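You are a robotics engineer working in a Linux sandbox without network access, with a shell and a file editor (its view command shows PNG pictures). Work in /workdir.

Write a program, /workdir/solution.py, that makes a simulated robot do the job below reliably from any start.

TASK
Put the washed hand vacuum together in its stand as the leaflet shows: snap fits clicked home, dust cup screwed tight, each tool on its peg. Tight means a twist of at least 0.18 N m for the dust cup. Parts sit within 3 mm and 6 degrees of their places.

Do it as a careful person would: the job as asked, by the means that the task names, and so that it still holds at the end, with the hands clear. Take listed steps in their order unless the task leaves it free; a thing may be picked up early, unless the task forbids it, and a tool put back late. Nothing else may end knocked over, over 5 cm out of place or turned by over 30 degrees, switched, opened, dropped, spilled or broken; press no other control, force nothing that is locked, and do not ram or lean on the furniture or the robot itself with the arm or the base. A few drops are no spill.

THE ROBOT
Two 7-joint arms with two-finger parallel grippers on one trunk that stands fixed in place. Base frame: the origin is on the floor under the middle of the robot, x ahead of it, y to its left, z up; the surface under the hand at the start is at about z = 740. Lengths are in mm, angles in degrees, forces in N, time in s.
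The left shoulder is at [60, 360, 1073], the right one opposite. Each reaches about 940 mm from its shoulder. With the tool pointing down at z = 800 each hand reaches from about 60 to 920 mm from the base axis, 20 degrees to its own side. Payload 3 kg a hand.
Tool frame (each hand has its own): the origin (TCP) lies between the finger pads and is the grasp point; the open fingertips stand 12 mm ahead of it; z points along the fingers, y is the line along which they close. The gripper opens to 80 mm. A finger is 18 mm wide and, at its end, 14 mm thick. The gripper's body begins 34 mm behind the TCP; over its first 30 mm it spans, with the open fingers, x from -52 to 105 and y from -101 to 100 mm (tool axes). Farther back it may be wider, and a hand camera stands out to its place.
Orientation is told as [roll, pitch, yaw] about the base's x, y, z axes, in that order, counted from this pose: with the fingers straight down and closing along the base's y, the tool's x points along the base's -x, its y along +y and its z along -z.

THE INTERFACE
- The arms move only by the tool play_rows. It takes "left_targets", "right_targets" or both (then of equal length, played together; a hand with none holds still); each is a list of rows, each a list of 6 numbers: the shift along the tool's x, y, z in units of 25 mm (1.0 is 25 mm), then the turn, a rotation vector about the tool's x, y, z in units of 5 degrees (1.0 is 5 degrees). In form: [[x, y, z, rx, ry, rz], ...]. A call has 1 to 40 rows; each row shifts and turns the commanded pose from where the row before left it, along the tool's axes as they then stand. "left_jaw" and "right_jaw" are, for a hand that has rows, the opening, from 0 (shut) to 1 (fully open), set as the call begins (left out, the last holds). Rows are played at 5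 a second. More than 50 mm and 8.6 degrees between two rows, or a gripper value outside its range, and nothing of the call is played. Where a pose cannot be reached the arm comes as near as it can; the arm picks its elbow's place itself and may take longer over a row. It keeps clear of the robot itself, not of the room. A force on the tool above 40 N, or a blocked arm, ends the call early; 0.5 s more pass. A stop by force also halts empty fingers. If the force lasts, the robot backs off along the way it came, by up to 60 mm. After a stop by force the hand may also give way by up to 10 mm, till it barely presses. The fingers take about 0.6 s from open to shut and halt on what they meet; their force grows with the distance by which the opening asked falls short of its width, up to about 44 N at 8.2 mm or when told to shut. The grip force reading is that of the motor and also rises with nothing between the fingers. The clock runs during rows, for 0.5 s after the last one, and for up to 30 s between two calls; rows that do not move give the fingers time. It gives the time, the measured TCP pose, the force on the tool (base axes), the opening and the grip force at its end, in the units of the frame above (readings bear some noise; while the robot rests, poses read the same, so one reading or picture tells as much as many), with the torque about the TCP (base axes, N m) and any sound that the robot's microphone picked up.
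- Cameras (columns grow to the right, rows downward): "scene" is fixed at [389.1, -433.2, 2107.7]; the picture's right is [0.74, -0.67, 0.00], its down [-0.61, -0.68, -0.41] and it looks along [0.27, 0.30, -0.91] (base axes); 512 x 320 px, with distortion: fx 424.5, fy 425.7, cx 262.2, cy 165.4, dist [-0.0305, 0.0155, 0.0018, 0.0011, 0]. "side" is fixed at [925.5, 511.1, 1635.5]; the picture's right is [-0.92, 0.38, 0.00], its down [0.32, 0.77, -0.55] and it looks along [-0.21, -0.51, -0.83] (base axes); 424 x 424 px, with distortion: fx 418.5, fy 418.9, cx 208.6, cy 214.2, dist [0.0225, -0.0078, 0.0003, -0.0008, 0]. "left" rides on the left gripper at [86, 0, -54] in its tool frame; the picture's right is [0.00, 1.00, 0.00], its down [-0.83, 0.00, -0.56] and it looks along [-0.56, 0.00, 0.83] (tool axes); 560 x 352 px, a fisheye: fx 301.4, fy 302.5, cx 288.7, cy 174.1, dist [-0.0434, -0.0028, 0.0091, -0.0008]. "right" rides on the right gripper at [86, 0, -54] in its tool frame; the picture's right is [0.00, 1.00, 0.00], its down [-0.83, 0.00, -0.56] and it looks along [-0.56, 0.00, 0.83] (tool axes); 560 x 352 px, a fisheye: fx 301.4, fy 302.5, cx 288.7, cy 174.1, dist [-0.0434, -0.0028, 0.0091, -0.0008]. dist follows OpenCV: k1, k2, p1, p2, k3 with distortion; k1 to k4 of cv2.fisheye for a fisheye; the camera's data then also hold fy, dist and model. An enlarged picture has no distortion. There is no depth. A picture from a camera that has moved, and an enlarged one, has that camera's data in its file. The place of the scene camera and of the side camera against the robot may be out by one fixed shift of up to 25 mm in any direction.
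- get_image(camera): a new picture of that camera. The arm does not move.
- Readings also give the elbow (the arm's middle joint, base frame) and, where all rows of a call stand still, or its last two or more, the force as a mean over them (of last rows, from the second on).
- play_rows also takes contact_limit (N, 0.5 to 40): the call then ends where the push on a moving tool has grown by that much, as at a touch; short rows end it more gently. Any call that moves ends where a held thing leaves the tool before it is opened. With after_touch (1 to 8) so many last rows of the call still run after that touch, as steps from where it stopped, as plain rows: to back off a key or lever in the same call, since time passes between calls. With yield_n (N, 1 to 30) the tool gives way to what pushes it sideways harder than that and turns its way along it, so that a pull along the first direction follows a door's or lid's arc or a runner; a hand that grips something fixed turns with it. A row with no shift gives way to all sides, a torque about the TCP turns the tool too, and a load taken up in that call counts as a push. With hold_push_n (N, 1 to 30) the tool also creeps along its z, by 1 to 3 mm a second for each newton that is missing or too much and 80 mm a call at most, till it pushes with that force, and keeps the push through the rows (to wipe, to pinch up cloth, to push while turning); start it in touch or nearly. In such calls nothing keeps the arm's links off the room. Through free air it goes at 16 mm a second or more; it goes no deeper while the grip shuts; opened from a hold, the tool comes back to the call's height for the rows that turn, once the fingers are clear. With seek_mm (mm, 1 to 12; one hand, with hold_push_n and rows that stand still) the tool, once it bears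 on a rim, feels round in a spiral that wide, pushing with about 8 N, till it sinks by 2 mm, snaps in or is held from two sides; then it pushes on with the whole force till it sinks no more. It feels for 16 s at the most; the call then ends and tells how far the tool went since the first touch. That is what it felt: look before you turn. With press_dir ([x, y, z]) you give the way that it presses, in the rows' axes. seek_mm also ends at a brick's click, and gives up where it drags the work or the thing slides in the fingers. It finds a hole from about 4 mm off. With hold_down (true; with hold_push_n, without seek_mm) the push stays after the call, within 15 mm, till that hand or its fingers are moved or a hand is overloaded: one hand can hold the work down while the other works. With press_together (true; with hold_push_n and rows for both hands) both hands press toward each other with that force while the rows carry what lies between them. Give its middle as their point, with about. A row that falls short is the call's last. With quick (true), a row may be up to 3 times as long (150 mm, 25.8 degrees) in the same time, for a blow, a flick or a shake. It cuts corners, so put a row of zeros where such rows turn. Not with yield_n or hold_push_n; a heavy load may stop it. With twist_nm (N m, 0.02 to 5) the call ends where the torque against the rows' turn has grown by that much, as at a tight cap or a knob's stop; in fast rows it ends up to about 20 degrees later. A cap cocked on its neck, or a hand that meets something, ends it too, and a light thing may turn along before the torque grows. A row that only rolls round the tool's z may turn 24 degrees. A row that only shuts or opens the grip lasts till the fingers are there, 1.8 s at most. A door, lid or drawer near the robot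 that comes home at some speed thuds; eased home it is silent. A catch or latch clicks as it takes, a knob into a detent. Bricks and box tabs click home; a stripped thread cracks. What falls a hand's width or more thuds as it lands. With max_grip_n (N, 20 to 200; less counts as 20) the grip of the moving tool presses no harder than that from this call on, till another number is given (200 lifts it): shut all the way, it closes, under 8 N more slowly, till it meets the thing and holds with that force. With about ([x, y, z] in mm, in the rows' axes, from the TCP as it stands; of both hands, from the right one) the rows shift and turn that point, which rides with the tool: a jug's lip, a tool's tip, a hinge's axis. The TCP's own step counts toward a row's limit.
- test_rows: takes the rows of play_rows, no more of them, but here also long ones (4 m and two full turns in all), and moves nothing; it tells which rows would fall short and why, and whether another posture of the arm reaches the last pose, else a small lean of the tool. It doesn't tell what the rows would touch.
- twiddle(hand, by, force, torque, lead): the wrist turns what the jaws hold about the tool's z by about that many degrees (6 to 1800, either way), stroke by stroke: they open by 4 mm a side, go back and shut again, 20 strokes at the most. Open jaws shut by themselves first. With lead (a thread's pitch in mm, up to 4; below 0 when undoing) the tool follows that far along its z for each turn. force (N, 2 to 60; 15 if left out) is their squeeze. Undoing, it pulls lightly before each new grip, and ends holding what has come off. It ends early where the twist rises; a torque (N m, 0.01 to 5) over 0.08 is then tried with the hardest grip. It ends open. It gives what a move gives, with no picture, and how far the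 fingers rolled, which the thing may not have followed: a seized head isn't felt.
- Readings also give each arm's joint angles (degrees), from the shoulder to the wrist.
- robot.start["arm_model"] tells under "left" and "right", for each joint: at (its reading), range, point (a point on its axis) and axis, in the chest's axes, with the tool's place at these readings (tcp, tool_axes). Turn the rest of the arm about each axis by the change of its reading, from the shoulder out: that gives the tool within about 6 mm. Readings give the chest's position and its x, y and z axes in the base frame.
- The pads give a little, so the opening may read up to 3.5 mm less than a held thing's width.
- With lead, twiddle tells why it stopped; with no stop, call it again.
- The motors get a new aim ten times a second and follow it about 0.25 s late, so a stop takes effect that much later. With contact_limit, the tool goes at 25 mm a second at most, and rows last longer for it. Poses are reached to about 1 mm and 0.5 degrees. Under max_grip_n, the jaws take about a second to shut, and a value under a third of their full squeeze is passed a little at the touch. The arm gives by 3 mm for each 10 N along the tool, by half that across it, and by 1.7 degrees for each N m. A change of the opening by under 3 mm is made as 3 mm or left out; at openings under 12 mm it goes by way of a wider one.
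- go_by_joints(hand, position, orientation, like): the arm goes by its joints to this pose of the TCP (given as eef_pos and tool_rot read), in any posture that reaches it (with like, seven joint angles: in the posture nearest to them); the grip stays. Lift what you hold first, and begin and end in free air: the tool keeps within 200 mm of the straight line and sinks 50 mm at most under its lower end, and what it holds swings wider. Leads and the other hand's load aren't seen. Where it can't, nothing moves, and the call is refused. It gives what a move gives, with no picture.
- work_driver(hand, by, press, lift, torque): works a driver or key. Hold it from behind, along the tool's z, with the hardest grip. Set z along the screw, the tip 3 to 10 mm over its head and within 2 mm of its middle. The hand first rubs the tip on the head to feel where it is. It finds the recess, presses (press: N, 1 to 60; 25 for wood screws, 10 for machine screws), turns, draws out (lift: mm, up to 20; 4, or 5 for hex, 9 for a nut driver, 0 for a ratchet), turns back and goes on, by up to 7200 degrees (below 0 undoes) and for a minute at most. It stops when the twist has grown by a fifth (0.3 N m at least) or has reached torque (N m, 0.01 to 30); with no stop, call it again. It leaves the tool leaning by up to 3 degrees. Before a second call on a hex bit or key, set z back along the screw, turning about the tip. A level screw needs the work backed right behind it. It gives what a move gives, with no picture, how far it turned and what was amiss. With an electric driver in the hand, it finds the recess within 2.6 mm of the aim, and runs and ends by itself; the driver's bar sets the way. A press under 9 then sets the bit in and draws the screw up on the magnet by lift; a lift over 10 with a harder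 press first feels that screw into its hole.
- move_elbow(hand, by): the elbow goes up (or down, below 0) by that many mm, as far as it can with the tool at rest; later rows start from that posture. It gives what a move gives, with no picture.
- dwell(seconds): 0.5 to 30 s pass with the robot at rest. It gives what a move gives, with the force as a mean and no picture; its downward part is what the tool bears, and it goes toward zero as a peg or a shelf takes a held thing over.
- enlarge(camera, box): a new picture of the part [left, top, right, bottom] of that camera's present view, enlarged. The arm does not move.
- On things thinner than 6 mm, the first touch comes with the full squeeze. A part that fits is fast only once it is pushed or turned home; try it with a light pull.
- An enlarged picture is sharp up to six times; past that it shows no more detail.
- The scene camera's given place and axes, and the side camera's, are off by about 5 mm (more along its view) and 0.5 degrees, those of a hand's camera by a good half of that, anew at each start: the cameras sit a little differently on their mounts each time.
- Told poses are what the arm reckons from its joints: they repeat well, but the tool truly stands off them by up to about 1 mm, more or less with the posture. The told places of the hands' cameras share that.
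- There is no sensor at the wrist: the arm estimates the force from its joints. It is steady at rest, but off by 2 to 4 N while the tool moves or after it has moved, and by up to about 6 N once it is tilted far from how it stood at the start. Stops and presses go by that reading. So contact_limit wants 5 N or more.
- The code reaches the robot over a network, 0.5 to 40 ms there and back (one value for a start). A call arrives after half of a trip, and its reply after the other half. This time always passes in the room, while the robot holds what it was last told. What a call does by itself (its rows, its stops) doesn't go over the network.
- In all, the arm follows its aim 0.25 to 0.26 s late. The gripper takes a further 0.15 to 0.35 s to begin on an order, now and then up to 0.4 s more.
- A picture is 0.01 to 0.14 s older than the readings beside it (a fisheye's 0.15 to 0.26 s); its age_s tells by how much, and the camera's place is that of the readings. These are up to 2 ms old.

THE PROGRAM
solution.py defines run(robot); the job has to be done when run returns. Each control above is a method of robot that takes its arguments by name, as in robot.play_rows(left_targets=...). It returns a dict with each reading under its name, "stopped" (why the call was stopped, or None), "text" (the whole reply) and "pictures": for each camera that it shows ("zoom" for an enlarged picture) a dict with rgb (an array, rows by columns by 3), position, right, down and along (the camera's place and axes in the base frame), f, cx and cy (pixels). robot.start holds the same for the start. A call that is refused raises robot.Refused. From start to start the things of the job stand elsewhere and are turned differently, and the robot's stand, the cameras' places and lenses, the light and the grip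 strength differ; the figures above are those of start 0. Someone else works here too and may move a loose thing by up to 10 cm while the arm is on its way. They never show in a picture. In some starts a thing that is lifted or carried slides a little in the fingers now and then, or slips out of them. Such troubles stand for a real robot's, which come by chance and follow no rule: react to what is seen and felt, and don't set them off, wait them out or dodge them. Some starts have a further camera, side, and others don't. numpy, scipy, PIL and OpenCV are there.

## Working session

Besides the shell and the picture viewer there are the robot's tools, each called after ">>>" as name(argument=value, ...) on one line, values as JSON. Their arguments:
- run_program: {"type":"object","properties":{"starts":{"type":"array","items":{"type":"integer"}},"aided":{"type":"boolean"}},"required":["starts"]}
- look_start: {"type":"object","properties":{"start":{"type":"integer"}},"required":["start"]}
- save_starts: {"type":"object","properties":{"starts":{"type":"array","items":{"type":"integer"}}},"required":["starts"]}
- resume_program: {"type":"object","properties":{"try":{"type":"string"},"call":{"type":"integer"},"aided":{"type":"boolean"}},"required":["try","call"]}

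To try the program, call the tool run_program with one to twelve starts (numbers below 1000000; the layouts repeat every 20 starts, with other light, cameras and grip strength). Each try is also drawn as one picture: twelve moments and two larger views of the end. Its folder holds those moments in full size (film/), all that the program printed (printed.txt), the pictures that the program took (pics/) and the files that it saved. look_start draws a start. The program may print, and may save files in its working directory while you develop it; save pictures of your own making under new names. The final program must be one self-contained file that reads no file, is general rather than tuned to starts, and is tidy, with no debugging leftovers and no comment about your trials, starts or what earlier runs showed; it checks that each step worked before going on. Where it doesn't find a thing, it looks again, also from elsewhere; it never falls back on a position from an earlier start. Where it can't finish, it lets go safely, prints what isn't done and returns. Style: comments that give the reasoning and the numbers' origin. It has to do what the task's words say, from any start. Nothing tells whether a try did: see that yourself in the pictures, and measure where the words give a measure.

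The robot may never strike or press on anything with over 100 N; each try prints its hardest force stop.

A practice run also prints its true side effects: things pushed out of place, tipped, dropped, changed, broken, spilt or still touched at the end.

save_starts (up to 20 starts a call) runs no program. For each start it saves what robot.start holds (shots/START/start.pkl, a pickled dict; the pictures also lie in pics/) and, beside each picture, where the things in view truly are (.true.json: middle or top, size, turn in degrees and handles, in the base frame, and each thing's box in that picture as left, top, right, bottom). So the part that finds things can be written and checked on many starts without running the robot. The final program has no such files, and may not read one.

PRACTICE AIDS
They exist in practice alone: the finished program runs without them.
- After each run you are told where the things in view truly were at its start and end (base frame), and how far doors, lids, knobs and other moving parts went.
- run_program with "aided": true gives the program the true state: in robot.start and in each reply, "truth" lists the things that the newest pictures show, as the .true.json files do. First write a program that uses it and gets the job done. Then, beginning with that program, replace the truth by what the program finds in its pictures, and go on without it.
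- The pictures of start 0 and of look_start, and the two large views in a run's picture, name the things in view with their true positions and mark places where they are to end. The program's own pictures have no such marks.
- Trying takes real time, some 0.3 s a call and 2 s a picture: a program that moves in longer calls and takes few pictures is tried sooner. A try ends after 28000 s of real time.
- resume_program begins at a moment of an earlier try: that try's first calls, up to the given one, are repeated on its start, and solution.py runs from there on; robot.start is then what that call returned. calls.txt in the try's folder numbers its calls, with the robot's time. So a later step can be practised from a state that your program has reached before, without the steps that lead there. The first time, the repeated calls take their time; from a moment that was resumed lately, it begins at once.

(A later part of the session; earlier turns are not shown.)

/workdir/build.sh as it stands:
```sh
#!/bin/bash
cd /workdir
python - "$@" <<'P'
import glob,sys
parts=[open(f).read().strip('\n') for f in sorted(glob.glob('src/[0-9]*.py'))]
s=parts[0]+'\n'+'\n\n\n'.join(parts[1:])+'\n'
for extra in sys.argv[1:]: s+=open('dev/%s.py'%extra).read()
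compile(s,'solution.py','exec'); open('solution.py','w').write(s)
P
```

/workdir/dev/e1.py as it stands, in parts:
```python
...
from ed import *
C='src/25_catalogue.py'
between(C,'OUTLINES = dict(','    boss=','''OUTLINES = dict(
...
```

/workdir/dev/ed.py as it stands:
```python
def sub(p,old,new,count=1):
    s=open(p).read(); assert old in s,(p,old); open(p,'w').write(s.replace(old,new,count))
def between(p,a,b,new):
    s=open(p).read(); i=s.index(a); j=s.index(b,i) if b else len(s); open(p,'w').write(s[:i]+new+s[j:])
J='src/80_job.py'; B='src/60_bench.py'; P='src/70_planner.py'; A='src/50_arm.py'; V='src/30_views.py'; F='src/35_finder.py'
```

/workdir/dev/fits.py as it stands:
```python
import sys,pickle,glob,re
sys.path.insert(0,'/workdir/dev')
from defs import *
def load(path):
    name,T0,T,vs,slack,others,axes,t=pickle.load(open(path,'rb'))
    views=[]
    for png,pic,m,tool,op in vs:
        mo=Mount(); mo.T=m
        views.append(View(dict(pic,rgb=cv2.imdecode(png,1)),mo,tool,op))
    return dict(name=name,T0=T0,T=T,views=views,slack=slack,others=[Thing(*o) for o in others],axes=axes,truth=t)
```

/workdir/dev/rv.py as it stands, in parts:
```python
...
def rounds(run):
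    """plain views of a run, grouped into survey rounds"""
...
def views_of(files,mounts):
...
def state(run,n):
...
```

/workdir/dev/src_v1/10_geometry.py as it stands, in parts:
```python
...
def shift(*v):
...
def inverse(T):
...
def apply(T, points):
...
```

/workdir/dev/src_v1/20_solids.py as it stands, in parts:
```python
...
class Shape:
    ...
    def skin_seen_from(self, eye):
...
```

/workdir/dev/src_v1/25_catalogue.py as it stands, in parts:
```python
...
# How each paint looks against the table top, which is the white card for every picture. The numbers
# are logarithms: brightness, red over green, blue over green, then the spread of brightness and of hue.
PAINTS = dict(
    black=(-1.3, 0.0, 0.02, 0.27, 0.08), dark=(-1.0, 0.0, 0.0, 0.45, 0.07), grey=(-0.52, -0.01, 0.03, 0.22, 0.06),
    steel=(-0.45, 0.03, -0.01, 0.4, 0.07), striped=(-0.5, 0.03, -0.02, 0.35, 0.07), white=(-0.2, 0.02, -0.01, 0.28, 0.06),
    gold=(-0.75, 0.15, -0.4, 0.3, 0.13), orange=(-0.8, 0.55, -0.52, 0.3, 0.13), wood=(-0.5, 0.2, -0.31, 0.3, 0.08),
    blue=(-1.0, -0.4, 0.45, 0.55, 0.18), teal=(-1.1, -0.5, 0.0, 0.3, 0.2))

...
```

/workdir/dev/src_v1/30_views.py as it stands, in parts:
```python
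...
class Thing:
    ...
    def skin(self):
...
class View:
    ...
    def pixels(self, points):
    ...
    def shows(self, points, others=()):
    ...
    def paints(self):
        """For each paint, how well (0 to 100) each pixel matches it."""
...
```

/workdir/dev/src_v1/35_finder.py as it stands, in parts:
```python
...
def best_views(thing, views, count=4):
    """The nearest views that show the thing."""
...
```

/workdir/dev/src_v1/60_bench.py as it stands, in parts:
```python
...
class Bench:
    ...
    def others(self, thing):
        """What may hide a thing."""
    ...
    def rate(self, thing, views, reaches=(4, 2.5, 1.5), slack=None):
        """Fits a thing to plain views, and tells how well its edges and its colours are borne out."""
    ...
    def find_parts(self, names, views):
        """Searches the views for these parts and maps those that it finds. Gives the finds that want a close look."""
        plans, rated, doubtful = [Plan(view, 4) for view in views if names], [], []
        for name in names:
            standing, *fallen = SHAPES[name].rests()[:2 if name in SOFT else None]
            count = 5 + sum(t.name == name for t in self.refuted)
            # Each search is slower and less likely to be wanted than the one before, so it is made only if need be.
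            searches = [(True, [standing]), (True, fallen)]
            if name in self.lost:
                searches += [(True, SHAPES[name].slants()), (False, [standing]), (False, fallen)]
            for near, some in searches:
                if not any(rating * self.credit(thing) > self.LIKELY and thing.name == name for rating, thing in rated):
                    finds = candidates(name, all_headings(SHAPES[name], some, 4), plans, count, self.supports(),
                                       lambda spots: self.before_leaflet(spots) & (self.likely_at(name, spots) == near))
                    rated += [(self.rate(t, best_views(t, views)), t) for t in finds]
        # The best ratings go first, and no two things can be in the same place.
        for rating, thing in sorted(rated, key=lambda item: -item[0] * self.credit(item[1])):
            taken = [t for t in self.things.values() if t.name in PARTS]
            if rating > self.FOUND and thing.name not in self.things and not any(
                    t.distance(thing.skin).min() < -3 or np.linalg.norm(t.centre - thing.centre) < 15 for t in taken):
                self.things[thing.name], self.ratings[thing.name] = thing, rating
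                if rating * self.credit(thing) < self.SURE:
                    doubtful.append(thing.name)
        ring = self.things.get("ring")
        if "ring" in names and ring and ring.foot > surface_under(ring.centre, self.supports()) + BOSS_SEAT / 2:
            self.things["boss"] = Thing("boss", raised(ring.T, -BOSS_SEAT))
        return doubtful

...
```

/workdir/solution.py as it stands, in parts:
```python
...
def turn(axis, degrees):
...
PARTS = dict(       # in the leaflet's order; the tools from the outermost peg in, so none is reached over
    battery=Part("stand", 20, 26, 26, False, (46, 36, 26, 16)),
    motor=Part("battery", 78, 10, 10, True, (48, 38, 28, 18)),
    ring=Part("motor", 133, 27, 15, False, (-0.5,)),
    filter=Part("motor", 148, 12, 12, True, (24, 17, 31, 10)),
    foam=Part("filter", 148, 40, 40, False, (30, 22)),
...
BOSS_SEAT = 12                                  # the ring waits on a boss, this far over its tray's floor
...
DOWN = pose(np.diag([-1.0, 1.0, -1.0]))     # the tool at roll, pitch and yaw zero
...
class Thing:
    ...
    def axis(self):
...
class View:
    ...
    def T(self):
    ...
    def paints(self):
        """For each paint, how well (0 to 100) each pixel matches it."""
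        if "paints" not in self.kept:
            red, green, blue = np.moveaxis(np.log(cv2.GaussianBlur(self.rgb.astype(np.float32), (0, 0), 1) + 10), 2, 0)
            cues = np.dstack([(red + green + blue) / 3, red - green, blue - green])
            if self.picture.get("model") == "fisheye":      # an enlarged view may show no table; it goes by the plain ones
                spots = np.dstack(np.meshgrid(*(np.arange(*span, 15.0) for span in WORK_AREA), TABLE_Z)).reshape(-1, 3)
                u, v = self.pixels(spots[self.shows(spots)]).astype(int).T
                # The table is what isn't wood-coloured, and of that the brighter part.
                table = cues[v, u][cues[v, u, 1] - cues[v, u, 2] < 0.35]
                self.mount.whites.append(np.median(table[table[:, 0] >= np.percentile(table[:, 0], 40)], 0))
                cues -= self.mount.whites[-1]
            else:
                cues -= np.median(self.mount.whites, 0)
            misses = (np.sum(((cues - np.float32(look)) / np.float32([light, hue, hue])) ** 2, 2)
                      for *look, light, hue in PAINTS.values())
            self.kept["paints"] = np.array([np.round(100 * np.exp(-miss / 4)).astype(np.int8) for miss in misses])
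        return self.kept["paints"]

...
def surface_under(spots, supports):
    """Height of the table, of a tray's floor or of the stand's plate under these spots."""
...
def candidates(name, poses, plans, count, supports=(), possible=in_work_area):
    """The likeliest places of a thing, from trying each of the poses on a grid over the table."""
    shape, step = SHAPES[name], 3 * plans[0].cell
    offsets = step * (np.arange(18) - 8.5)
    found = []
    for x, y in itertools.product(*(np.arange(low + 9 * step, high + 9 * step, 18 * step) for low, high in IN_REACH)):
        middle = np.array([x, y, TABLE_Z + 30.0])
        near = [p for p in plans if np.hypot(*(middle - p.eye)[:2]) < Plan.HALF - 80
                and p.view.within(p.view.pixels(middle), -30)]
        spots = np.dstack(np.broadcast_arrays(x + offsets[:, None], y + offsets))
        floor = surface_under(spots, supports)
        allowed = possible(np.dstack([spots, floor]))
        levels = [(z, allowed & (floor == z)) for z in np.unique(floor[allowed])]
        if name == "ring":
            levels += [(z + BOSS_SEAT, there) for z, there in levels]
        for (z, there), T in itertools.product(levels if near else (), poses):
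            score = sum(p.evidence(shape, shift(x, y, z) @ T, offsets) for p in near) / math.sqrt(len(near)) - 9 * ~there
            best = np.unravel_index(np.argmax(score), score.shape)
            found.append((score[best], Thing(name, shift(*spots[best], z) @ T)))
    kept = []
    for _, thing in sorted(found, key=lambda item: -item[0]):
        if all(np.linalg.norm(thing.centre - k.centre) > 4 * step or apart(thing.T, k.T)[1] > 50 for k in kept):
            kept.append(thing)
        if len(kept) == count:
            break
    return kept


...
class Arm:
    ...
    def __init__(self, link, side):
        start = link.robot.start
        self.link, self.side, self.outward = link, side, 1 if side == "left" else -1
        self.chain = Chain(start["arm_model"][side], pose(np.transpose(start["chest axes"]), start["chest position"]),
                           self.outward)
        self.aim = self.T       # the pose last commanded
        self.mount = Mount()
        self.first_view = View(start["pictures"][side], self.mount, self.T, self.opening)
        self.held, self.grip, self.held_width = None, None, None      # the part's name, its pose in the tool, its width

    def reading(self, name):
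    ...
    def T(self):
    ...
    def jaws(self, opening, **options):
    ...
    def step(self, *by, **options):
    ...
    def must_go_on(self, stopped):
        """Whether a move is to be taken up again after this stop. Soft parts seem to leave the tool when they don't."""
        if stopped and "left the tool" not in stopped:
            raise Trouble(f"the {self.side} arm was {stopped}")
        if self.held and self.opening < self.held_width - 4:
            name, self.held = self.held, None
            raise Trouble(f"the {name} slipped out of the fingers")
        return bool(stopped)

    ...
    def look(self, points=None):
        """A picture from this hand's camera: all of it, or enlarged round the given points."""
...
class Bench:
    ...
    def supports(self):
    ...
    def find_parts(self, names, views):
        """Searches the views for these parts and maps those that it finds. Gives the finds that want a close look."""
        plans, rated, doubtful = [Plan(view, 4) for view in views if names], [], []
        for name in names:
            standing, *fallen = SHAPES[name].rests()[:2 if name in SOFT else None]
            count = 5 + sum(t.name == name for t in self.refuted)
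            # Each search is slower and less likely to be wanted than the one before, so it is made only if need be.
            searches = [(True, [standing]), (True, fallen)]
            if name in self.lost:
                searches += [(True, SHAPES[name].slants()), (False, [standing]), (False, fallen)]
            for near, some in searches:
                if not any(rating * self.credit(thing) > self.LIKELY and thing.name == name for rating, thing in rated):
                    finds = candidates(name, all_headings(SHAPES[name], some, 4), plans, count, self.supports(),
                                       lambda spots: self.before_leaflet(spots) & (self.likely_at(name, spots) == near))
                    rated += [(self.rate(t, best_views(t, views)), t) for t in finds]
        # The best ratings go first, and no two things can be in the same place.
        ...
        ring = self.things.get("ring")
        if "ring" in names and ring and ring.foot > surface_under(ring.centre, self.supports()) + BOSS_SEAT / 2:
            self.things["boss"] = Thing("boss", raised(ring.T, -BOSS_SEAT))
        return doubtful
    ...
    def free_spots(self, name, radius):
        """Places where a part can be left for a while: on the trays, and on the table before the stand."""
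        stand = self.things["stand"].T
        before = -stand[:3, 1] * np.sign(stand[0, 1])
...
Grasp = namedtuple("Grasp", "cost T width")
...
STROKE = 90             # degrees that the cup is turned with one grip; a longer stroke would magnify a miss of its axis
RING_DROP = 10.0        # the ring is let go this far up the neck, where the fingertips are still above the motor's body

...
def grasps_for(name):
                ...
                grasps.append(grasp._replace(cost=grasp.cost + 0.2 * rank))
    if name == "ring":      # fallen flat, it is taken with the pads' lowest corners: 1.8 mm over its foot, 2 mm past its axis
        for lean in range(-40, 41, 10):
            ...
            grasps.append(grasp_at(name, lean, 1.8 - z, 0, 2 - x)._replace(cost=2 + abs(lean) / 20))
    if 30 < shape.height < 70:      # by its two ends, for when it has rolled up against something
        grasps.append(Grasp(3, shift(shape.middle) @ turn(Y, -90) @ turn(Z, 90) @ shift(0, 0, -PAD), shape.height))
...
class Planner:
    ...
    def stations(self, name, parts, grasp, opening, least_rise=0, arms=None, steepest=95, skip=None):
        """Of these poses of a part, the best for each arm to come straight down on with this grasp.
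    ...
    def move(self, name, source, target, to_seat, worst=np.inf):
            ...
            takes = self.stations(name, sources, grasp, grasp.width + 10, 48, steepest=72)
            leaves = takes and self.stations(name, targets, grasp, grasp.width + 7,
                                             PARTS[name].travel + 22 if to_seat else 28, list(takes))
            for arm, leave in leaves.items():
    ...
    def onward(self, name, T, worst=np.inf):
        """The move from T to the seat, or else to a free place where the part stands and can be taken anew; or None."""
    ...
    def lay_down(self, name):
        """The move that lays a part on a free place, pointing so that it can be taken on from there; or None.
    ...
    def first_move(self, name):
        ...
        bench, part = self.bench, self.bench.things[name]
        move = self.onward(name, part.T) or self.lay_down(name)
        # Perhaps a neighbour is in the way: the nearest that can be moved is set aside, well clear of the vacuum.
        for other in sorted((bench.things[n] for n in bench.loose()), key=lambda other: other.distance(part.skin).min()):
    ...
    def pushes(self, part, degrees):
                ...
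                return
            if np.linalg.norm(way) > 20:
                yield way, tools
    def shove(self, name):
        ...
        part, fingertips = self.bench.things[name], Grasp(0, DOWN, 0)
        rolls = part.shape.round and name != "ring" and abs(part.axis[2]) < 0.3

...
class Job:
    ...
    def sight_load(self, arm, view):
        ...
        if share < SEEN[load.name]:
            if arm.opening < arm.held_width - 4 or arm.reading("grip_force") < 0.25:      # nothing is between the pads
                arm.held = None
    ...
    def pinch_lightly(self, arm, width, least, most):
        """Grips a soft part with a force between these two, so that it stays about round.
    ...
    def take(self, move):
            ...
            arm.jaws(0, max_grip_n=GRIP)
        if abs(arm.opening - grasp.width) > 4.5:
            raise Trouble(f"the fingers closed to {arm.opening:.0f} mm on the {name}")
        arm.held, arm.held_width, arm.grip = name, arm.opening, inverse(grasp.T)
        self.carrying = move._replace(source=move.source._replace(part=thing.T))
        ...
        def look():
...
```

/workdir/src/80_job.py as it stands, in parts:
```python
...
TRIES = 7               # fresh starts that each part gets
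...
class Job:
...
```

```bash
cd /workdir; export OMP_NUM_THREADS=1 OPENBLAS_NUM_THREADS=1; for s in 2007 2010 2013 2016 2018; do echo $s; grep "map ring" runs/050_start$s/log.txt | tail -2; grep " ring share" runs/050_start$s/log.txt | tail -1 | sed 's/.*truth/truth/'; done; cat > dev/r3.py <<'E'
exec(open('dev/rv.py').read())
def cues(v,blur):
    v.paints()
    im=v.rgb.astype(np.float32)
    if blur: im=cv2.GaussianBlur(im,(0,0),blur)
    red,green,blue=np.moveaxis(np.log(im+10),2,0)
    return np.dstack([(red+green+blue)/3,red-green,blue-green])-v.mount.whites[-1]
for run,k,p in (('050_start2000',-2,(823,133,740)),('050_start2000',0,(761,221,758)),('050_start2013',-1,(728,282,746)),('050_start2013',0,(684,247,758))):
    R=rounds(run); n=sorted(int(f[-8:-4]) for f in glob.glob(f'runs/{run}/state*.pkl'))[-1]
    B,M=state(run,n); V=views_of(R[k],M); B.things.pop('ring',None); B.things.pop('boss'); t=Thing('ring',shift(*p)); vs=best_views(t,V); print(run,p,round(B.rate(t,vs),2))
    for v in vs:
        index=t.shape.skin_seen_from(apply(inverse(t.T),v.eye))[:80]; index=index[v.shows(apply(t.T,t.shape.skin[index]),B.others(t))]
        u,w=np.round(v.pixels(apply(t.T,t.shape.skin[index]))).astype(int).T
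        if len(u): print('   ',len(u),*[(np.median(c[w,u],0).round(2),c[w,u].std(0).round(2)) for c in (cues(v,1),cues(v,0))])
E
python dev/r3.py | sed 's/array//g; s/, dtype=float32//g'
```

```text
2007
   map ring [674.7, 55.1, 762.6] 0 [-0.3, -0.9, 0.6]
   map ring [676.1, 55.6, 762.7] 0 [1.1, -0.4, 0.7]
truth [675.0, 56.0, 762.0] 0 err [-0.3, -0.9, 0.6]
2010
   map ring [780.1, 115.8, 877.1] 0 [1.1, 0.8, 1.1]
   map ring [780.1, 115.8, 877.1] 0 [1.1, 0.8, 1.1]
truth [779.0, 115.0, 876.0] 180 err [-1.4, 1.5, 0.4]
2013
   map ring [727.4, 309.8, 770.6] 90 [0.4, -0.2, 0.6]
   map ring [728.0, 281.5, 748.3] 0 [-0.0, -0.5, 0.3]
truth [729.0, 283.0, 748.0] 180 err [-2.5, 0.8, 121.9]
2016
   map ring [668.8, 43.0, 764.4] 179 [0.8, 0.0, 2.4]
   map ring [667.7, 45.7, 766.5] 2 [-1.3, 0.7, 4.5]
truth [669.0, 45.0, 762.0] 180 err [0.3, 0.1, 2.4]
2018
   map ring [771.4, 18.2, 759.1] 171 [2.4, 0.2, -2.9]
   map ring [769.8, 17.6, 758.1] 172 [0.8, -0.4, -3.9]
truth [769.0, 18.0, 762.0] 0 err [2.4, 0.2, -2.9]
050_start2000 (823, 133, 740) 0.07
    80 (([-0.72,  0.41, -0.23]), ([0.17, 0.1 , 0.08])) (([-0.77,  0.47, -0.28]), ([0.22, 0.14, 0.13]))
    80 (([-0.6 ,  0.31, -0.15]), ([0.15, 0.11, 0.08])) (([-0.62,  0.35, -0.17]), ([0.27, 0.15, 0.12]))
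050_start2000 (761, 221, 758) 0.49
    80 (([-0.83,  0.56, -0.54]), ([0.09, 0.05, 0.05])) (([-0.78,  0.57, -0.54]), ([0.08, 0.04, 0.05]))
    80 (([-0.9 ,  0.57, -0.55]), ([0.1 , 0.05, 0.05])) (([-0.85,  0.57, -0.54]), ([0.1 , 0.05, 0.05]))
    80 (([-0.72,  0.54, -0.51]), ([0.21, 0.08, 0.07])) (([-0.65,  0.57, -0.52]), ([0.29, 0.11, 0.12]))
    80 (([-0.74,  0.54, -0.48]), ([0.17, 0.1 , 0.08])) (([-0.74,  0.58, -0.49]), ([0.25, 0.12, 0.12]))
050_start2013 (728, 282, 746) 0.32
    80 (([-0.75,  0.53, -0.52]), ([0.16, 0.07, 0.06])) (([-0.73,  0.58, -0.54]), ([0.32, 0.13, 0.16]))
    80 (([-0.69,  0.52, -0.51]), ([0.15, 0.09, 0.1 ])) (([-0.71,  0.55, -0.54]), ([0.32, 0.15, 0.22]))
    80 (([-0.84,  0.53, -0.51]), ([0.22, 0.1 , 0.09])) (([-0.8 ,  0.54, -0.51]), ([0.43, 0.21, 0.21]))
    80 (([-0.76,  0.53, -0.56]), ([0.11, 0.06, 0.07])) (([-0.78,  0.57, -0.6 ]), ([0.25, 0.1 , 0.19]))
050_start2013 (684, 247, 758) 0.49
    80 (([-0.92,  0.57, -0.54]), ([0.08, 0.06, 0.06])) (([-0.85,  0.56, -0.52]), ([0.08, 0.06, 0.07]))
    80 (([-0.97,  0.55, -0.51]), ([0.22, 0.08, 0.07])) (([-0.94,  0.58, -0.53]), ([0.45, 0.17, 0.17]))
    80 (([-0.91,  0.55, -0.52]), ([0.17, 0.07, 0.07])) (([-0.87,  0.57, -0.52]), ([0.36, 0.13, 0.18]))
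    80 (([-0.79,  0.53, -0.57]), ([0.17, 0.08, 0.08])) (([-0.87,  0.58, -0.61]), ([0.34, 0.13, 0.2 ]))
```

```bash
cd /workdir; export OMP_NUM_THREADS=1 OPENBLAS_NUM_THREADS=1; cat > /tmp/e.py <<'E'
exec(open('dev/ed.py').read())
C='src/25_catalogue.py'
sub(C,'''then the spread of brightness and of hue.
''','''then the spread of brightness and of hue.
# The thin orange ring blurs with what is behind it, so it has two looks: over wood and over grey.
''')
sub(C,'''    gold=(-0.75, 0.15, -0.4, 0.3, 0.13), orange=(-0.8, 0.55, -0.52, 0.3, 0.13), wood=(-0.5, 0.2, -0.31, 0.3, 0.08),
    blue=(-1.0, -0.4, 0.45, 0.55, 0.18), teal=(-1.1, -0.5, 0.0, 0.3, 0.2))''','''    gold=(-0.75, 0.15, -0.4, 0.3, 0.13), wood=(-0.5, 0.2, -0.31, 0.3, 0.08), blue=(-1.0, -0.4, 0.45, 0.55, 0.18),
    teal=(-1.1, -0.5, 0.0, 0.3, 0.2), orange=((-0.8, 0.55, -0.52, 0.3, 0.13), (-0.7, 0.43, -0.22, 0.3, 0.075)))''')
sub(V,'''            misses = (np.sum(((cues - np.float32(look)) / np.float32([light, hue, hue])) ** 2, 2)
                      for *look, light, hue in PAINTS.values())''','''            misses = (np.min([np.sum(((cues - look[:3]) / look[[3, 4, 4]]) ** 2, 2) for look in np.float32(looks).reshape(-1, 5)], 0)
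                      for looks in PAINTS.values())''')
between(P,'''    if name == "ring":      # fallen flat''','''    if 30 < shape.height < 70''','''    if name == "ring":      # lying flat, it slips from a light pinch; the pads' lowest corners take it by its wall
        for lean, side in itertools.product((0, -25, 25, -45, 45), (-1, 1)):
            corner = shift(3 * np.sign(lean), side * (shape.radius - RING_WALL / 2), 1.8)
            grasps.append(Grasp(1 + abs(lean) / 20, corner @ turn(Y, lean) @ DOWN @ shift(9 * np.sign(lean), 0, -12), RING_WALL))
''')
sub(P,'''RING_DROP = 10.0 ''','''RING_WALL = 3.6         # mm, as the jaws read it
RING_DROP = 10.0 ''')
sub(P,'''            leaves = takes and self.stations(name, targets, grasp, grasp.width + 7,
                                             PARTS[name].travel + 22 if to_seat else 28, list(takes))''','''            skip = (name, "boss") if name == "ring" else None       # a finger inside the ring comes to rest on the boss
            leaves = takes and self.stations(name, targets, grasp, grasp.width + 7,
                                             PARTS[name].travel + 22 if to_seat else 28, list(takes), skip=skip)''')
sub(P,'''        move = self.onward(name, part.T) or self.lay_down(name)
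''','''        if name == "ring" and abs(part.axis[2]) < 0.5:      # on its edge, it is to be pushed over
            return None
        move = self.onward(name, part.T) or name != "ring" and self.lay_down(name)
''')
sub(P,'''part.shape.round and name != "ring" and abs''','''part.shape.round and abs''')
sub(P,'''np.linalg.norm(way) > 20:''','''way.any():''')
sub(B,'''        if "ring" in names and ring and ring.foot > surface_under(ring.centre, self.supports()) + BOSS_SEAT / 2:
''','''        if ring and "boss" not in self.things and ring.foot > surface_under(ring.centre, self.supports()) + BOSS_SEAT / 2:
''')
sub(B,'''        """Places where a part can be left for a while: on the trays, and on the table before the stand."""
''','''        """Places where a part can be left for a while: the trays and the table before the stand; for the ring, its boss."""
        if name == "ring":
            return [thing.T[:3, 3] + BOSS_SEAT * Z for thing in self.things.values() if thing.name == "boss"]
''')
sub(J,'''        if name == "ring":
            self.pinch_lightly(arm, grasp.width, 0.35, 1.5)''','''        if grasp.width == RING_WALL:
            arm.step(0, 0, -1.5)        # down to what the ring lies on
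            arm.jaws(0, max_grip_n=20)
        elif name == "ring":
            self.pinch_lightly(arm, grasp.width, 0.35, 1.5)''')
sub(J,'''        if abs(arm.opening - grasp.width) > 4.5:''','''        if abs(arm.opening - grasp.width) > 4.5 or arm.opening < 1:''')
sub(J,'''            if arm.opening < arm.held_width - 4 or arm''','''            if arm.opening < arm.least_opening or arm''')
sub(J,'''arm.held, arm.held_width, arm.grip = name, arm.opening, inverse(grasp.T)''','''arm.held, arm.grip, arm.least_opening = name, inverse(grasp.T), max(arm.opening - 4, 1)''')
sub(A,'''        self.held, self.grip, self.held_width = None, None, None      # the part's name, its pose in the tool, its width
''','''        self.held, self.grip = None, None       # the part's name, and its pose in the tool
        self.least_opening = 0                  # jaws that shut farther have lost it
''')
sub(A,'''self.opening < self.held_width - 4''','''self.opening < self.least_opening''')
E
python /tmp/e.py; ./build.sh; grep -n held_width solution.py dev/debug.py dev/chaos.py; python dev/r2.py | grep -v "rate 0.0[0-3]"; cat dev/p5.py
```

```text
[('008_left.png', 12), ('173_left.png', 12), ('313_left.png', 12), ('379_left.png', 14), ('440_left.png', 12), ('505_left.png', 14), ('566_left.png', 12), ('630_left.png', 14)]
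12
    [824. 134. 742.] 0 -> [823.  133.2 742.4] 3 rate 0.28 col 0.50
    [820. 134. 752.] 7 -> [822.9 133.7 742.2] 3 rate 0.29 col 0.53
    [820. 134. 752.] 11 -> [822.5 134.  743.9] 3 rate 0.21 col 0.46
['ring'] [822.87677263 133.67141869 742.19347736]
true
    [824. 134. 742.] 0 -> [823.  133.2 742.4] 3 rate 0.28 col 0.50
26
    [824. 134. 742.] 0 -> [823.  133.  742.3] 4 rate 0.35 col 0.61
['ring'] [822.99597489 132.96398527 742.27064611]
true
    [824. 134. 742.] 0 -> [823.  133.  742.3] 4 rate 0.35 col 0.61
exec(open('dev/p1.py').read().split("if __name__")[0])
from scipy.optimize import minimize
def drop(B,name,xy,rng):
    """a crude rest pose: lowest centre over tilts, at a fixed place"""
    sh=SHAPES[name]; pts=np.concatenate([sh.skin[:300],sh.edge_at[sh.sharp][::6]])-sh.middle
    obs=[t for n,t in B.things.items() if n!=name and np.linalg.norm((t.centre-(*xy,0))[:2])<t.shape.bound+sh.bound]
    best=None; h0=rng.uniform(0,360)
    if name=='ring': Rs=[np.eye(4)]+[turn(Z,h0+h)@turn(Y,t) for h in range(0,360,30) for t in (6,12,18,25,35,50,70)]
    else:
        rests=sh.rests(); ly=[r for r in rests if abs(r[2,2])<0.9]; r=rests[rng.integers(len(rests))] if rng.random()<.3 else ly[rng.integers(len(ly))]
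        Rs=[turn(Z,h0)@pose(r[:3,:3])]
    for R in Rs:
        p=apply(R,pts); z=TABLE_Z-p[:,2].min()
        while z<830 and any(t.distance(p+(*xy,z)).min()<-0.3 for t in obs) and (best is None or z<best[0]): z+=1
        if best is None or z<best[0]: best=(z,R)
    z,R=best; t=Thing(name,shift(*xy,z)@R@shift(-sh.middle))
    lim=1.5 if name!='ring' else 12
    return t if abs(t.foot-surface_under(t.centre,B.supports()))<lim and B.before_leaflet(t.centre*(1,1,0)+(0,0,740)) else None
if __name__=='__main__':
  name=sys.argv[1]; n=int(sys.argv[2]); rng=np.random.default_rng(int(sys.argv[3])); res=Counter(); t0=time.time()
  for k in range(n):
    s=100+int(rng.integers(20)); link,arms,B,P=world(s)
    for o in PARTS:
        if o==name: break
        B.things[o].T=B.seat(o); B.seated.append(o)
    a,b=B.things[name].centre[:2],B.seat(name)[:2,3]; t=None
    while t is None: t=drop(B,name,a+(b-a)*rng.uniform(0.2,1.1)+rng.normal(0,40,2),rng)
    B.things[name]=t; m=P.first_move(name); kind='other' if m and m.name!=name else 'direct' if m and m.to_seat else 'halt' if m else None
    if not m:
        try: P.shove(name); kind='shove'
        except Trouble: kind='NONE'
    res[kind]+=1
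    if kind in('NONE','shove','other'): print(kind,s,'from socket',(t.centre-B.seat('battery')[:3,3]).round(),'axis',t.axis.round(2),flush=True)
  print(name,dict(res),round(time.time()-t0))
```

```bash
cd /workdir; export OMP_NUM_THREADS=1 OPENBLAS_NUM_THREADS=1; cat > /tmp/e.py <<'E'
exec(open('dev/ed.py').read())
sub(B,'''        ring = self.things.get("ring")
        if ring and "boss" not in self.things and ring.foot''','''        ring = "ring" in names and "ring" not in self.lost and self.things.get("ring")
        if ring and ring.foot''')
E
python /tmp/e.py; ./build.sh; (timeout 550 python dev/p5.py ring 50 1 > /tmp/a.txt 2>&1 &  timeout 550 python dev/p5.py ring 50 2 > /tmp/b.txt 2>&1; wait); cat /tmp/a.txt /tmp/b.txt
```

```text
other 108 from socket [78. 43. -7.] axis [0.41 0.1  0.91]
shove 116 from socket [ 20. -29.  24.] axis [ 0.39 -0.86  0.34]
other 109 from socket [27. 42.  9.] axis [0.18 0.74 0.64]
other 107 from socket [-29. 163.   2.] axis [-0.06  0.42  0.91]
other 109 from socket [ 95.  26. -18.] axis [0. 0. 1.]
shove 105 from socket [-38.  -5.  24.] axis [-0.94  0.04  0.34]
shove 113 from socket [-13.  45.   5.] axis [-0.02  0.94  0.34]
shove 115 from socket [  2. -51.  20.] axis [0.34 0.69 0.64]
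shove 106 from socket [  2. -65.   3.] axis [0. 0. 1.]
shove 101 from socket [-15.  37.  24.] axis [-0.15  0.93  0.34]
NONE 103 from socket [42. -3. 20.] axis [ 0.76 -0.09  0.64]
ring {'halt': 37, 'other': 4, 'shove': 6, 'direct': 2, 'NONE': 1} 203
other 107 from socket [ 19. 103.   4.] axis [-0.09 -0.57  0.82]
other 107 from socket [-43.  47.  -4.] axis [-0.19  0.54  0.82]
shove 110 from socket [-37.  -5.  24.] axis [-0.93 -0.15  0.34]
shove 104 from socket [-76. 195.  10.] axis [-0.82  0.46  0.34]
other 111 from socket [-36.  47.  -1.] axis [-0.14  0.56  0.82]
other 104 from socket [-66. 161.  -0.] axis [-0.31 -0.28  0.91]
other 119 from socket [-30. 152.  -0.] axis [-0.36 -0.22  0.91]
shove 103 from socket [ 32. -35.  16.] axis [ 0.34 -0.46  0.82]
ring {'direct': 3, 'halt': 39, 'other': 5, 'shove': 3} 354
```

```bash
cd /workdir; cat > dev/ringonly.py <<'E'

class _Stop(BaseException): pass
_inst=Job.install
def _i2(self,name):
    _inst(self,name)
    if name=='ring': raise _Stop
Job.install=_i2
_run0=run
def run(robot):
    try: _run0(robot)
    except _Stop: print('RING SEATED')
CHAOS_PARTS=['ring']
def _mode(arm):
    if _rng[0] is None: _rng[0]=np.random.default_rng(int(abs(arm.link.robot.start['left_eef_pos'][0])*10+abs(arm.link.robot.start['right_eef_pos'][1])*1000)+CHAOS_SEED)
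    if arm.held not in _plan: _plan[arm.held]='none' if _rng[0].random()>2 or arm.held not in CHAOS_PARTS else _rng[0].choice(['lift','carry','near'],p=CHAOS_MODES)
    return None if arm.held in _dropped else _plan[arm.held]
CHAOS_MODES=[0.1,0.3,0.6]; TRIES=3
E
./build.sh debug chaos ringonly
```

```text
(no output)
```

>>> run_program(starts=[2000,2007,2010,2013,2016,2018,2003,2006], aided=true)

```text
start 2000: the program ran to its end; ended at 769 s after 462 calls; force stops 0; side effects: none; picture: runs/053_start2000/film.png
truly, at the start (base frame, mm): battery pack middle [825.0, 358.0, 780.0], turned 67.0 degrees; sealing ring middle [761.0, 222.0, 760.0], turned -84.0 degrees; foam sleeve middle [666.0, 312.0, 764.0], turned -84.0 degrees; mesh strainer middle [664.0, 200.0, 768.0], turned -160.0 degrees; extension tube middle [819.0, -249.0, 796.0], turned -167.0 degrees; crevice nozzle middle [785.0, -319.0, 788.0], turned -13.0 degrees; dusting brush middle [717.0, -256.0, 772.0], turned 91.0 degrees; mattress nozzle middle [891.0, -448.0, 769.0], turned -29.0 degrees; motor unit middle [728.0, 305.0, 770.0], turned 150.0 degrees; pleated filter middle [830.0, 263.0, 758.0], turned -5.0 degrees; dust cup middle [846.0, -307.0, 771.0], turned 98.0 degrees; nose cone middle [652.0, -302.0, 765.0], turned -91.0 degrees; vacuum stand middle [778.0, -30.0, 763.0], turned -90.0 degrees; nozzle tray middle [753.0, -330.0, 745.0], turned -90.0 degrees; vacuum parts tray middle [756.0, 271.0, 751.0], turned -84.0 degrees
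truly, at the end (base frame, mm): battery pack middle [778.0, 66.0, 794.0], turned 38.0 degrees; sealing ring middle [759.0, 222.0, 761.0], turned -44.0 degrees; foam sleeve middle [663.0, 313.0, 764.0], turned -85.0 degrees; mesh strainer middle [660.0, 200.0, 768.0], turned -161.0 degrees; extension tube middle [819.0, -249.0, 796.0], turned -167.0 degrees; crevice nozzle middle [785.0, -319.0, 788.0], turned -13.0 degrees; dusting brush middle [717.0, -256.0, 772.0], turned 91.0 degrees; mattress nozzle middle [891.0, -448.0, 769.0], turned -29.0 degrees; motor unit middle [778.0, 66.0, 859.0], turned 44.0 degrees; pleated filter middle [827.0, 261.0, 759.0], turned -97.0 degrees; dust cup middle [846.0, -307.0, 771.0], turned 98.0 degrees; nose cone middle [652.0, -302.0, 765.0], turned -91.0 degrees
the motor isn't where it was
the ring slipped out of the fingers
the ring isn't where it was
the ring isn't where it was
Not done: the ring isn't in its place; the filter isn't in its place; the foam isn't in its place; the strainer isn't in its place; the cup isn't in its place; the cone isn't in its place; the mattress isn't in its place; the brush isn't in its place; the crevice isn't in its place; the tube isn't in its place; the cup isn't screwed tight

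start 2007: the program ran to its end; ended at 1219 s after 702 calls; force stops 0; side effects: none; picture: runs/053_start2007/film.png
truly, at the start (base frame, mm): battery pack middle [740.0, 366.0, 780.0], turned -91.0 degrees; sealing ring middle [654.0, 267.0, 760.0], turned -91.0 degrees; foam sleeve middle [543.0, 388.0, 764.0], turned 73.0 degrees; mesh strainer middle [583.0, 284.0, 768.0], turned -116.0 degrees; extension tube middle [609.0, -340.0, 796.0], turned 91.0 degrees; crevice nozzle middle [648.0, -277.0, 788.0], turned -119.0 degrees; dusting brush middle [547.0, -356.0, 772.0], turned 85.0 degrees; mattress nozzle middle [641.0, -199.0, 775.0], turned 81.0 degrees; motor unit middle [623.0, 367.0, 770.0], turned -40.0 degrees; pleated filter middle [719.0, 248.0, 758.0], turned 50.0 degrees; dust cup middle [727.0, -257.0, 770.0], turned -127.0 degrees; nose cone middle [693.0, -360.0, 765.0], turned 84.0 degrees; vacuum parts tray middle [655.0, 317.0, 751.0], turned -91.0 degrees; nozzle tray middle [650.0, -288.0, 745.0], turned -92.0 degrees; vacuum stand middle [678.0, 20.0, 763.0], turned -90.0 degrees
truly, at the end (base frame, mm): battery pack middle [678.0, 115.0, 794.0], turned -120.0 degrees; sealing ring middle [671.0, 53.0, 762.0], turned -111.0 degrees; foam sleeve middle [543.0, 388.0, 764.0], turned 73.0 degrees; mesh strainer middle [583.0, 284.0, 768.0], turned -116.0 degrees; extension tube middle [609.0, -340.0, 796.0], turned 91.0 degrees; crevice nozzle middle [648.0, -277.0, 788.0], turned -119.0 degrees; dusting brush middle [547.0, -356.0, 772.0], turned 85.0 degrees; mattress nozzle middle [641.0, -199.0, 775.0], turned 81.0 degrees; motor unit middle [678.0, 115.0, 859.0], turned 128.0 degrees; pleated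 filter middle [721.0, 246.0, 759.0], turned -37.0 degrees; dust cup middle [727.0, -257.0, 770.0], turned -127.0 degrees; nose cone middle [693.0, -360.0, 765.0], turned 84.0 degrees; vacuum parts tray middle [655.0, 317.0, 751.0], turned -91.0 degrees; nozzle tray middle [650.0, -288.0, 745.0], turned -92.0 degrees
the ring slipped out of the fingers
no hand can get at the ring
no hand can get at the ring
Not done: the ring isn't in its place; the filter isn't in its place; the foam isn't in its place; the strainer isn't in its place; the cup isn't in its place; the cone isn't in its place; the mattress isn't in its place; the brush isn't in its place; the crevice isn't in its place; the tube isn't in its place; the cup isn't screwed tight

start 2010: the program ran to its end; ended at 846 s after 530 calls; force stops 0; side effects: vac seal on the floor; picture: runs/053_start2010/film.png
truly, at the start (base frame, mm): battery pack middle [838.0, 370.0, 780.0], turned -90.0 degrees; sealing ring middle [753.0, 270.0, 760.0], turned -90.0 degrees; foam sleeve middle [658.0, 343.0, 764.0], turned 151.0 degrees; mesh strainer middle [677.0, 262.0, 768.0], turned -128.0 degrees; extension tube middle [702.0, -275.0, 796.0], turned -152.0 degrees; crevice nozzle middle [650.0, -186.0, 788.0], turned 35.0 degrees; dusting brush middle [771.0, -289.0, 772.0], turned -178.0 degrees; mattress nozzle middle [627.0, -263.0, 775.0], turned 118.0 degrees; motor unit middle [758.0, 386.0, 770.0], turned 139.0 degrees; pleated filter middle [820.0, 240.0, 758.0], turned -17.0 degrees; dust cup middle [790.0, -214.0, 770.0], turned -120.0 degrees; nose cone middle [850.0, -294.0, 765.0], turned -81.0 degrees; vacuum parts tray middle [753.0, 320.0, 751.0], turned -90.0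 degrees
truly, at the end (base frame, mm): battery pack middle [778.0, 115.0, 794.0], turned -105.0 degrees; sealing ring middle [9.0, -418.0, 25.0], turned 28.0 degrees; foam sleeve middle [658.0, 343.0, 764.0], turned 151.0 degrees; mesh strainer middle [677.0, 262.0, 768.0], turned -128.0 degrees; extension tube middle [702.0, -275.0, 796.0], turned -152.0 degrees; crevice nozzle middle [650.0, -186.0, 788.0], turned 35.0 degrees; dusting brush middle [771.0, -289.0, 772.0], turned -178.0 degrees; mattress nozzle middle [627.0, -263.0, 775.0], turned 118.0 degrees; motor unit middle [778.0, 115.0, 859.0], turned 80.0 degrees; pleated filter middle [819.0, 238.0, 759.0], turned -107.0 degrees; dust cup middle [790.0, -214.0, 770.0], turned -120.0 degrees; nose cone middle [850.0, -294.0, 765.0], turned -81.0 degrees
the motor isn't where it was
the ring slipped out of the fingers
the ring isn't to be seen
the ring isn't to be seen
Not done: the ring isn't in its place; the filter isn't in its place; the foam isn't in its place; the strainer isn't in its place; the cup isn't in its place; the cone isn't in its place; the mattress isn't in its place; the brush isn't in its place; the crevice isn't in its place; the tube isn't in its place; the cup isn't screwed tight

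start 2013: the program ran to its end; ended at 804 s after 491 calls; force stops 0; side effects: none; picture: runs/053_start2013/film.png
truly, at the start (base frame, mm): battery pack middle [615.0, 385.0, 780.0], turned -27.0 degrees; sealing ring middle [684.0, 247.0, 760.0], turned -106.0 degrees; foam sleeve middle [795.0, 254.0, 764.0], turned -27.0 degrees; mesh strainer middle [622.0, 288.0, 768.0], turned 153.0 degrees; extension tube middle [727.0, -218.0, 796.0], turned -8.0 degrees; crevice nozzle middle [742.0, -342.0, 788.0], turned -110.0 degrees; dusting brush middle [655.0, -287.0, 772.0], turned -73.0 degrees; mattress nozzle middle [620.0, -233.0, 775.0], turned -97.0 degrees; motor unit middle [702.0, 345.0, 770.0], turned -49.0 degrees; pleated filter middle [777.0, 187.0, 758.0], turned -177.0 degrees; dust cup middle [836.0, -281.0, 770.0], turned 162.0 degrees; nose cone middle [682.0, -361.0, 765.0], turned -96.0 degrees; nozzle tray middle [730.0, -310.0, 745.0], turned -90.0 degrees; vacuum stand middle [728.0, -30.0, 763.0], turned -90.0 degrees; vacuum parts tray middle [697.0, 296.0, 751.0], turned -106.0 degrees; vacuum leaflet middle [984.0, -27.0, 873.0], turned -90.0 degrees
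truly, at the end (base frame, mm): battery pack middle [728.0, 65.0, 794.0], turned -57.0 degrees; sealing ring middle [682.0, 246.0, 758.0], turned -114.0 degrees; foam sleeve middle [800.0, 287.0, 762.0], turned -9.0 degrees; mesh strainer middle [631.0, 335.0, 768.0], turned -173.0 degrees; extension tube middle [727.0, -218.0, 796.0], turned -8.0 degrees; crevice nozzle middle [742.0, -342.0, 788.0], turned -110.0 degrees; dusting brush middle [655.0, -287.0, 772.0], turned -73.0 degrees; mattress nozzle middle [620.0, -233.0, 775.0], turned -97.0 degrees; motor unit middle [728.0, 65.0, 859.0], turned 165.0 degrees; pleated filter middle [636.0, 558.0, 753.0], turned 95.0 degrees; dust cup middle [836.0, -281.0, 770.0], turned 162.0 degrees; nose cone middle [682.0, -361.0, 765.0], turned -96.0 degrees; vacuum parts tray middle [690.0, 273.0, 751.0], turned -105.0 degrees
the motor isn't where it was
the ring slipped out of the fingers
the ring isn't where it was
the ring isn't to be seen
Not done: the ring isn't in its place; the filter isn't in its place; the foam isn't in its place; the strainer isn't in its place; the cup isn't in its place; the cone isn't in its place; the mattress isn't in its place; the brush isn't in its place; the crevice isn't in its place; the tube isn't in its place; the cup isn't screwed tight

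start 2016: the program ran to its end; ended at 623 s after 374 calls; force stops 0; side effects: none; picture: runs/053_start2016/film.png
truly, at the start (base frame, mm): battery pack middle [742.0, 368.0, 780.0], turned 175.0 degrees; sealing ring middle [630.0, 279.0, 760.0], turned -96.0 degrees; foam sleeve middle [573.0, 344.0, 764.0], turned -70.0 degrees; mesh strainer middle [541.0, 411.0, 768.0], turned 76.0 degrees; extension tube middle [621.0, -229.0, 796.0], turned -166.0 degrees; crevice nozzle middle [801.0, -174.0, 782.0], turned 137.0 degrees; dusting brush middle [620.0, -333.0, 772.0], turned 64.0 degrees; mattress nozzle middle [555.0, -237.0, 775.0], turned -56.0 degrees; motor unit middle [675.0, 382.0, 770.0], turned -28.0 degrees; pleated filter middle [736.0, 244.0, 758.0], turned -79.0 degrees; dust cup middle [722.0, -257.0, 770.0], turned -124.0 degrees; nose cone middle [696.0, -355.0, 765.0], turned 125.0 degrees; vacuum stand middle [678.0, 20.0, 763.0], turned -90.0 degrees; nozzle tray middle [652.0, -280.0, 745.0], turned -91.0 degrees; vacuum parts tray middle [635.0, 329.0, 751.0], turned -96.0 degrees; vacuum leaflet middle [944.0, 52.0, 873.0], turned -87.0 degrees
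truly, at the end (base frame, mm): battery pack middle [678.0, 115.0, 794.0], turned 145.0 degrees; sealing ring middle [678.0, 114.0, 876.0], turned 150.0 degrees; foam sleeve middle [574.0, 347.0, 764.0], turned -70.0 degrees; mesh strainer middle [541.0, 413.0, 768.0], turned 76.0 degrees; extension tube middle [621.0, -229.0, 796.0], turned -166.0 degrees; crevice nozzle middle [801.0, -174.0, 782.0], turned 137.0 degrees; dusting brush middle [620.0, -333.0, 772.0], turned 64.0 degrees; mattress nozzle middle [555.0, -237.0, 775.0], turned -56.0 degrees; motor unit middle [678.0, 115.0, 859.0], turned 64.0 degrees; pleated filter middle [736.0, 247.0, 759.0], turned 109.0 degrees; dust cup middle [722.0, -257.0, 770.0], turned -124.0 degrees; nose cone middle [696.0, -355.0, 765.0], turned 125.0 degrees; vacuum stand middle [678.0, 20.0, 763.0], turned -90.0 degrees; vacuum leaflet middle [944.0, 52.0, 873.0], turned -87.0 degrees; vacuum parts tray middle [636.0, 332.0, 751.0], turned -96.0 degrees; nozzle tray middle [652.0, -280.0, 745.0], turned -91.0 degrees
the motor isn't where it was
the ring slipped out of the fingers
RING SEATED

start 2018: the program ran to its end; ended at 805 s after 488 calls; force stops 0; side effects: none; picture: runs/053_start2018/film.png
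truly, at the start (base frame, mm): battery pack middle [798.0, 293.0, 780.0], turned -98.0 degrees; sealing ring middle [700.0, 205.0, 760.0], turned -98.0 degrees; foam sleeve middle [629.0, 280.0, 764.0], turned 157.0 degrees; mesh strainer middle [616.0, 217.0, 768.0], turned -98.0 degrees; extension tube middle [720.0, -250.0, 796.0], turned 93.0 degrees; crevice nozzle middle [582.0, -231.0, 782.0], turned 22.0 degrees; dusting brush middle [672.0, -420.0, 772.0], turned -74.0 degrees; mattress nozzle middle [635.0, -328.0, 775.0], turned -10.0 degrees; motor unit middle [717.0, 330.0, 770.0], turned 4.0 degrees; pleated filter middle [817.0, 200.0, 758.0], turned 69.0 degrees; dust cup middle [800.0, -270.0, 770.0], turned 88.0 degrees; nose cone middle [813.0, -416.0, 765.0], turned -20.0 degrees; vacuum stand middle [728.0, -30.0, 763.0], turned -90.0 degrees; vacuum parts tray middle [707.0, 255.0, 751.0], turned -98.0 degrees; nozzle tray middle [728.0, -342.0, 745.0], turned -90.0 degrees
truly, at the end (base frame, mm): battery pack middle [728.0, 65.0, 794.0], turned -127.0 degrees; sealing ring middle [71.0, 177.0, 48.0], turned -123.0 degrees; foam sleeve middle [629.0, 280.0, 764.0], turned 157.0 degrees; mesh strainer middle [616.0, 217.0, 768.0], turned -98.0 degrees; extension tube middle [720.0, -250.0, 796.0], turned 93.0 degrees; crevice nozzle middle [582.0, -231.0, 782.0], turned 22.0 degrees; dusting brush middle [672.0, -420.0, 772.0], turned -74.0 degrees; mattress nozzle middle [635.0, -328.0, 775.0], turned -10.0 degrees; motor unit middle [728.0, 65.0, 859.0], turned 50.0 degrees; pleated filter middle [819.0, 200.0, 758.0], turned -19.0 degrees; dust cup middle [800.0, -270.0, 770.0], turned 88.0 degrees; nose cone middle [813.0, -416.0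, 765.0], turned -20.0 degrees; nozzle tray middle [728.0, -342.0, 745.0], turned -90.0 degrees
the motor isn't where it was
the ring slipped out of the fingers
the ring isn't to be seen
the ring isn't to be seen
Not done: the ring isn't in its place; the filter isn't in its place; the foam isn't in its place; the strainer isn't in its place; the cup isn't in its place; the cone isn't in its place; the mattress isn't in its place; the brush isn't in its place; the crevice isn't in its place; the tube isn't in its place; the cup isn't screwed tight

start 2003: the program ran to its end; ended at 974 s after 577 calls; force stops 0; side effects: none; picture: runs/053_start2003/film.png
truly, at the start (base frame, mm): battery pack middle [839.0, 331.0, 780.0], turned -95.0 degrees; sealing ring middle [746.0, 239.0, 760.0], turned -95.0 degrees; foam sleeve middle [656.0, 354.0, 764.0], turned 43.0 degrees; mesh strainer middle [652.0, 284.0, 768.0], turned 47.0 degrees; extension tube middle [778.0, -355.0, 796.0], turned -86.0 degrees; crevice nozzle middle [686.0, -297.0, 788.0], turned -77.0 degrees; dusting brush middle [690.0, -428.0, 772.0], turned -114.0 degrees; mattress nozzle middle [797.0, -285.0, 775.0], turned -79.0 degrees; motor unit middle [736.0, 356.0, 770.0], turned -178.0 degrees; pleated filter middle [801.0, 222.0, 758.0], turned 27.0 degrees; dust cup middle [875.0, -298.0, 782.0], turned -91.0 degrees; nose cone middle [873.0, -398.0, 765.0], turned -91.0 degrees; vacuum stand middle [778.0, -30.0, 763.0], turned -90.0 degrees; nozzle tray middle [789.0, -346.0, 745.0], turned -91.0 degrees; vacuum parts tray middle [750.0, 288.0, 751.0], turned -95.0 degrees
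truly, at the end (base frame, mm): battery pack middle [778.0, 65.0, 794.0], turned -125.0 degrees; sealing ring middle [749.0, 238.0, 760.0], turned 28.0 degrees; foam sleeve middle [659.0, 351.0, 764.0], turned 43.0 degrees; mesh strainer middle [653.0, 283.0, 768.0], turned 47.0 degrees; extension tube middle [778.0, -355.0, 796.0], turned -86.0 degrees; crevice nozzle middle [686.0, -297.0, 788.0], turned -77.0 degrees; dusting brush middle [690.0, -428.0, 772.0], turned -114.0 degrees; mattress nozzle middle [797.0, -285.0, 775.0], turned -79.0 degrees; motor unit middle [778.0, 65.0, 859.0], turned 52.0 degrees; pleated filter middle [796.0, 301.0, 759.0], turned -179.0 degrees; dust cup middle [875.0, -298.0, 782.0], turned -91.0 degrees; nose cone middle [873.0, -398.0, 765.0], turned -91.0 degrees
the motor isn't where it was
the ring slipped out of the fingers
the ring isn't where it was
the ring isn't where it was
Not done: the ring isn't in its place; the filter isn't in its place; the foam isn't in its place; the strainer isn't in its place; the cup isn't in its place; the cone isn't in its place; the mattress isn't in its place; the brush isn't in its place; the crevice isn't in its place; the tube isn't in its place; the cup isn't screwed tight

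start 2006: the program ran to its end; ended at 544 s after 316 calls; force stops 0; side effects: none; picture: runs/053_start2006/film.png
truly, at the start (base frame, mm): battery pack middle [754.0, 280.0, 780.0], turned -85.0 degrees; sealing ring middle [679.0, 173.0, 760.0], turned -85.0 degrees; foam sleeve middle [780.0, 227.0, 764.0], turned 94.0 degrees; mesh strainer middle [579.0, 200.0, 768.0], turned 0.0 degrees; extension tube middle [669.0, -325.0, 796.0], turned -95.0 degrees; crevice nozzle middle [548.0, -305.0, 788.0], turned -15.0 degrees; dusting brush middle [586.0, -467.0, 772.0], turned 102.0 degrees; mattress nozzle middle [607.0, -383.0, 775.0], turned 151.0 degrees; motor unit middle [688.0, 255.0, 771.0], turned 5.0 degrees; pleated filter middle [658.0, 307.0, 758.0], turned -100.0 degrees; dust cup middle [727.0, -350.0, 770.0], turned -106.0 degrees; nose cone middle [682.0, -461.0, 765.0], turned -136.0 degrees; vacuum stand middle [678.0, -80.0, 763.0], turned -90.0 degrees; vacuum parts tray middle [674.0, 223.0, 751.0], turned -85.0 degrees; nozzle tray middle [633.0, -396.0, 745.0], turned -92.0 degrees; vacuum leaflet middle [954.0, -67.0, 873.0], turned -94.0 degrees
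truly, at the end (base frame, mm): battery pack middle [678.0, 15.0, 794.0], turned -99.0 degrees; sealing ring middle [678.0, 15.0, 876.0], turned 43.0 degrees; foam sleeve middle [781.0, 229.0, 764.0], turned 95.0 degrees; mesh strainer middle [580.0, 200.0, 768.0], turned 1.0 degrees; extension tube middle [669.0, -325.0, 796.0], turned -95.0 degrees; crevice nozzle middle [548.0, -305.0, 788.0], turned -15.0 degrees; dusting brush middle [586.0, -467.0, 772.0], turned 102.0 degrees; mattress nozzle middle [607.0, -383.0, 775.0], turned 151.0 degrees; motor unit middle [678.0, 15.0, 859.0], turned 154.0 degrees; pleated filter middle [658.0, 308.0, 759.0], turned -99.0 degrees; dust cup middle [727.0, -350.0, 770.0], turned -106.0 degrees; nose cone middle [682.0, -461.0, 765.0], turned -136.0 degrees; vacuum stand middle [678.0, -80.0, 763.0], turned -90.0 degrees; vacuum parts tray middle [675.0, 223.0, 751.0], turned -84.0 degrees; vacuum leaflet middle [954.0, -67.0, 873.0], turned -94.0 degrees; nozzle tray middle [633.0, -396.0, 745.0], turned -92.0 degrees
the ring slipped out of the fingers
RING SEATED
```

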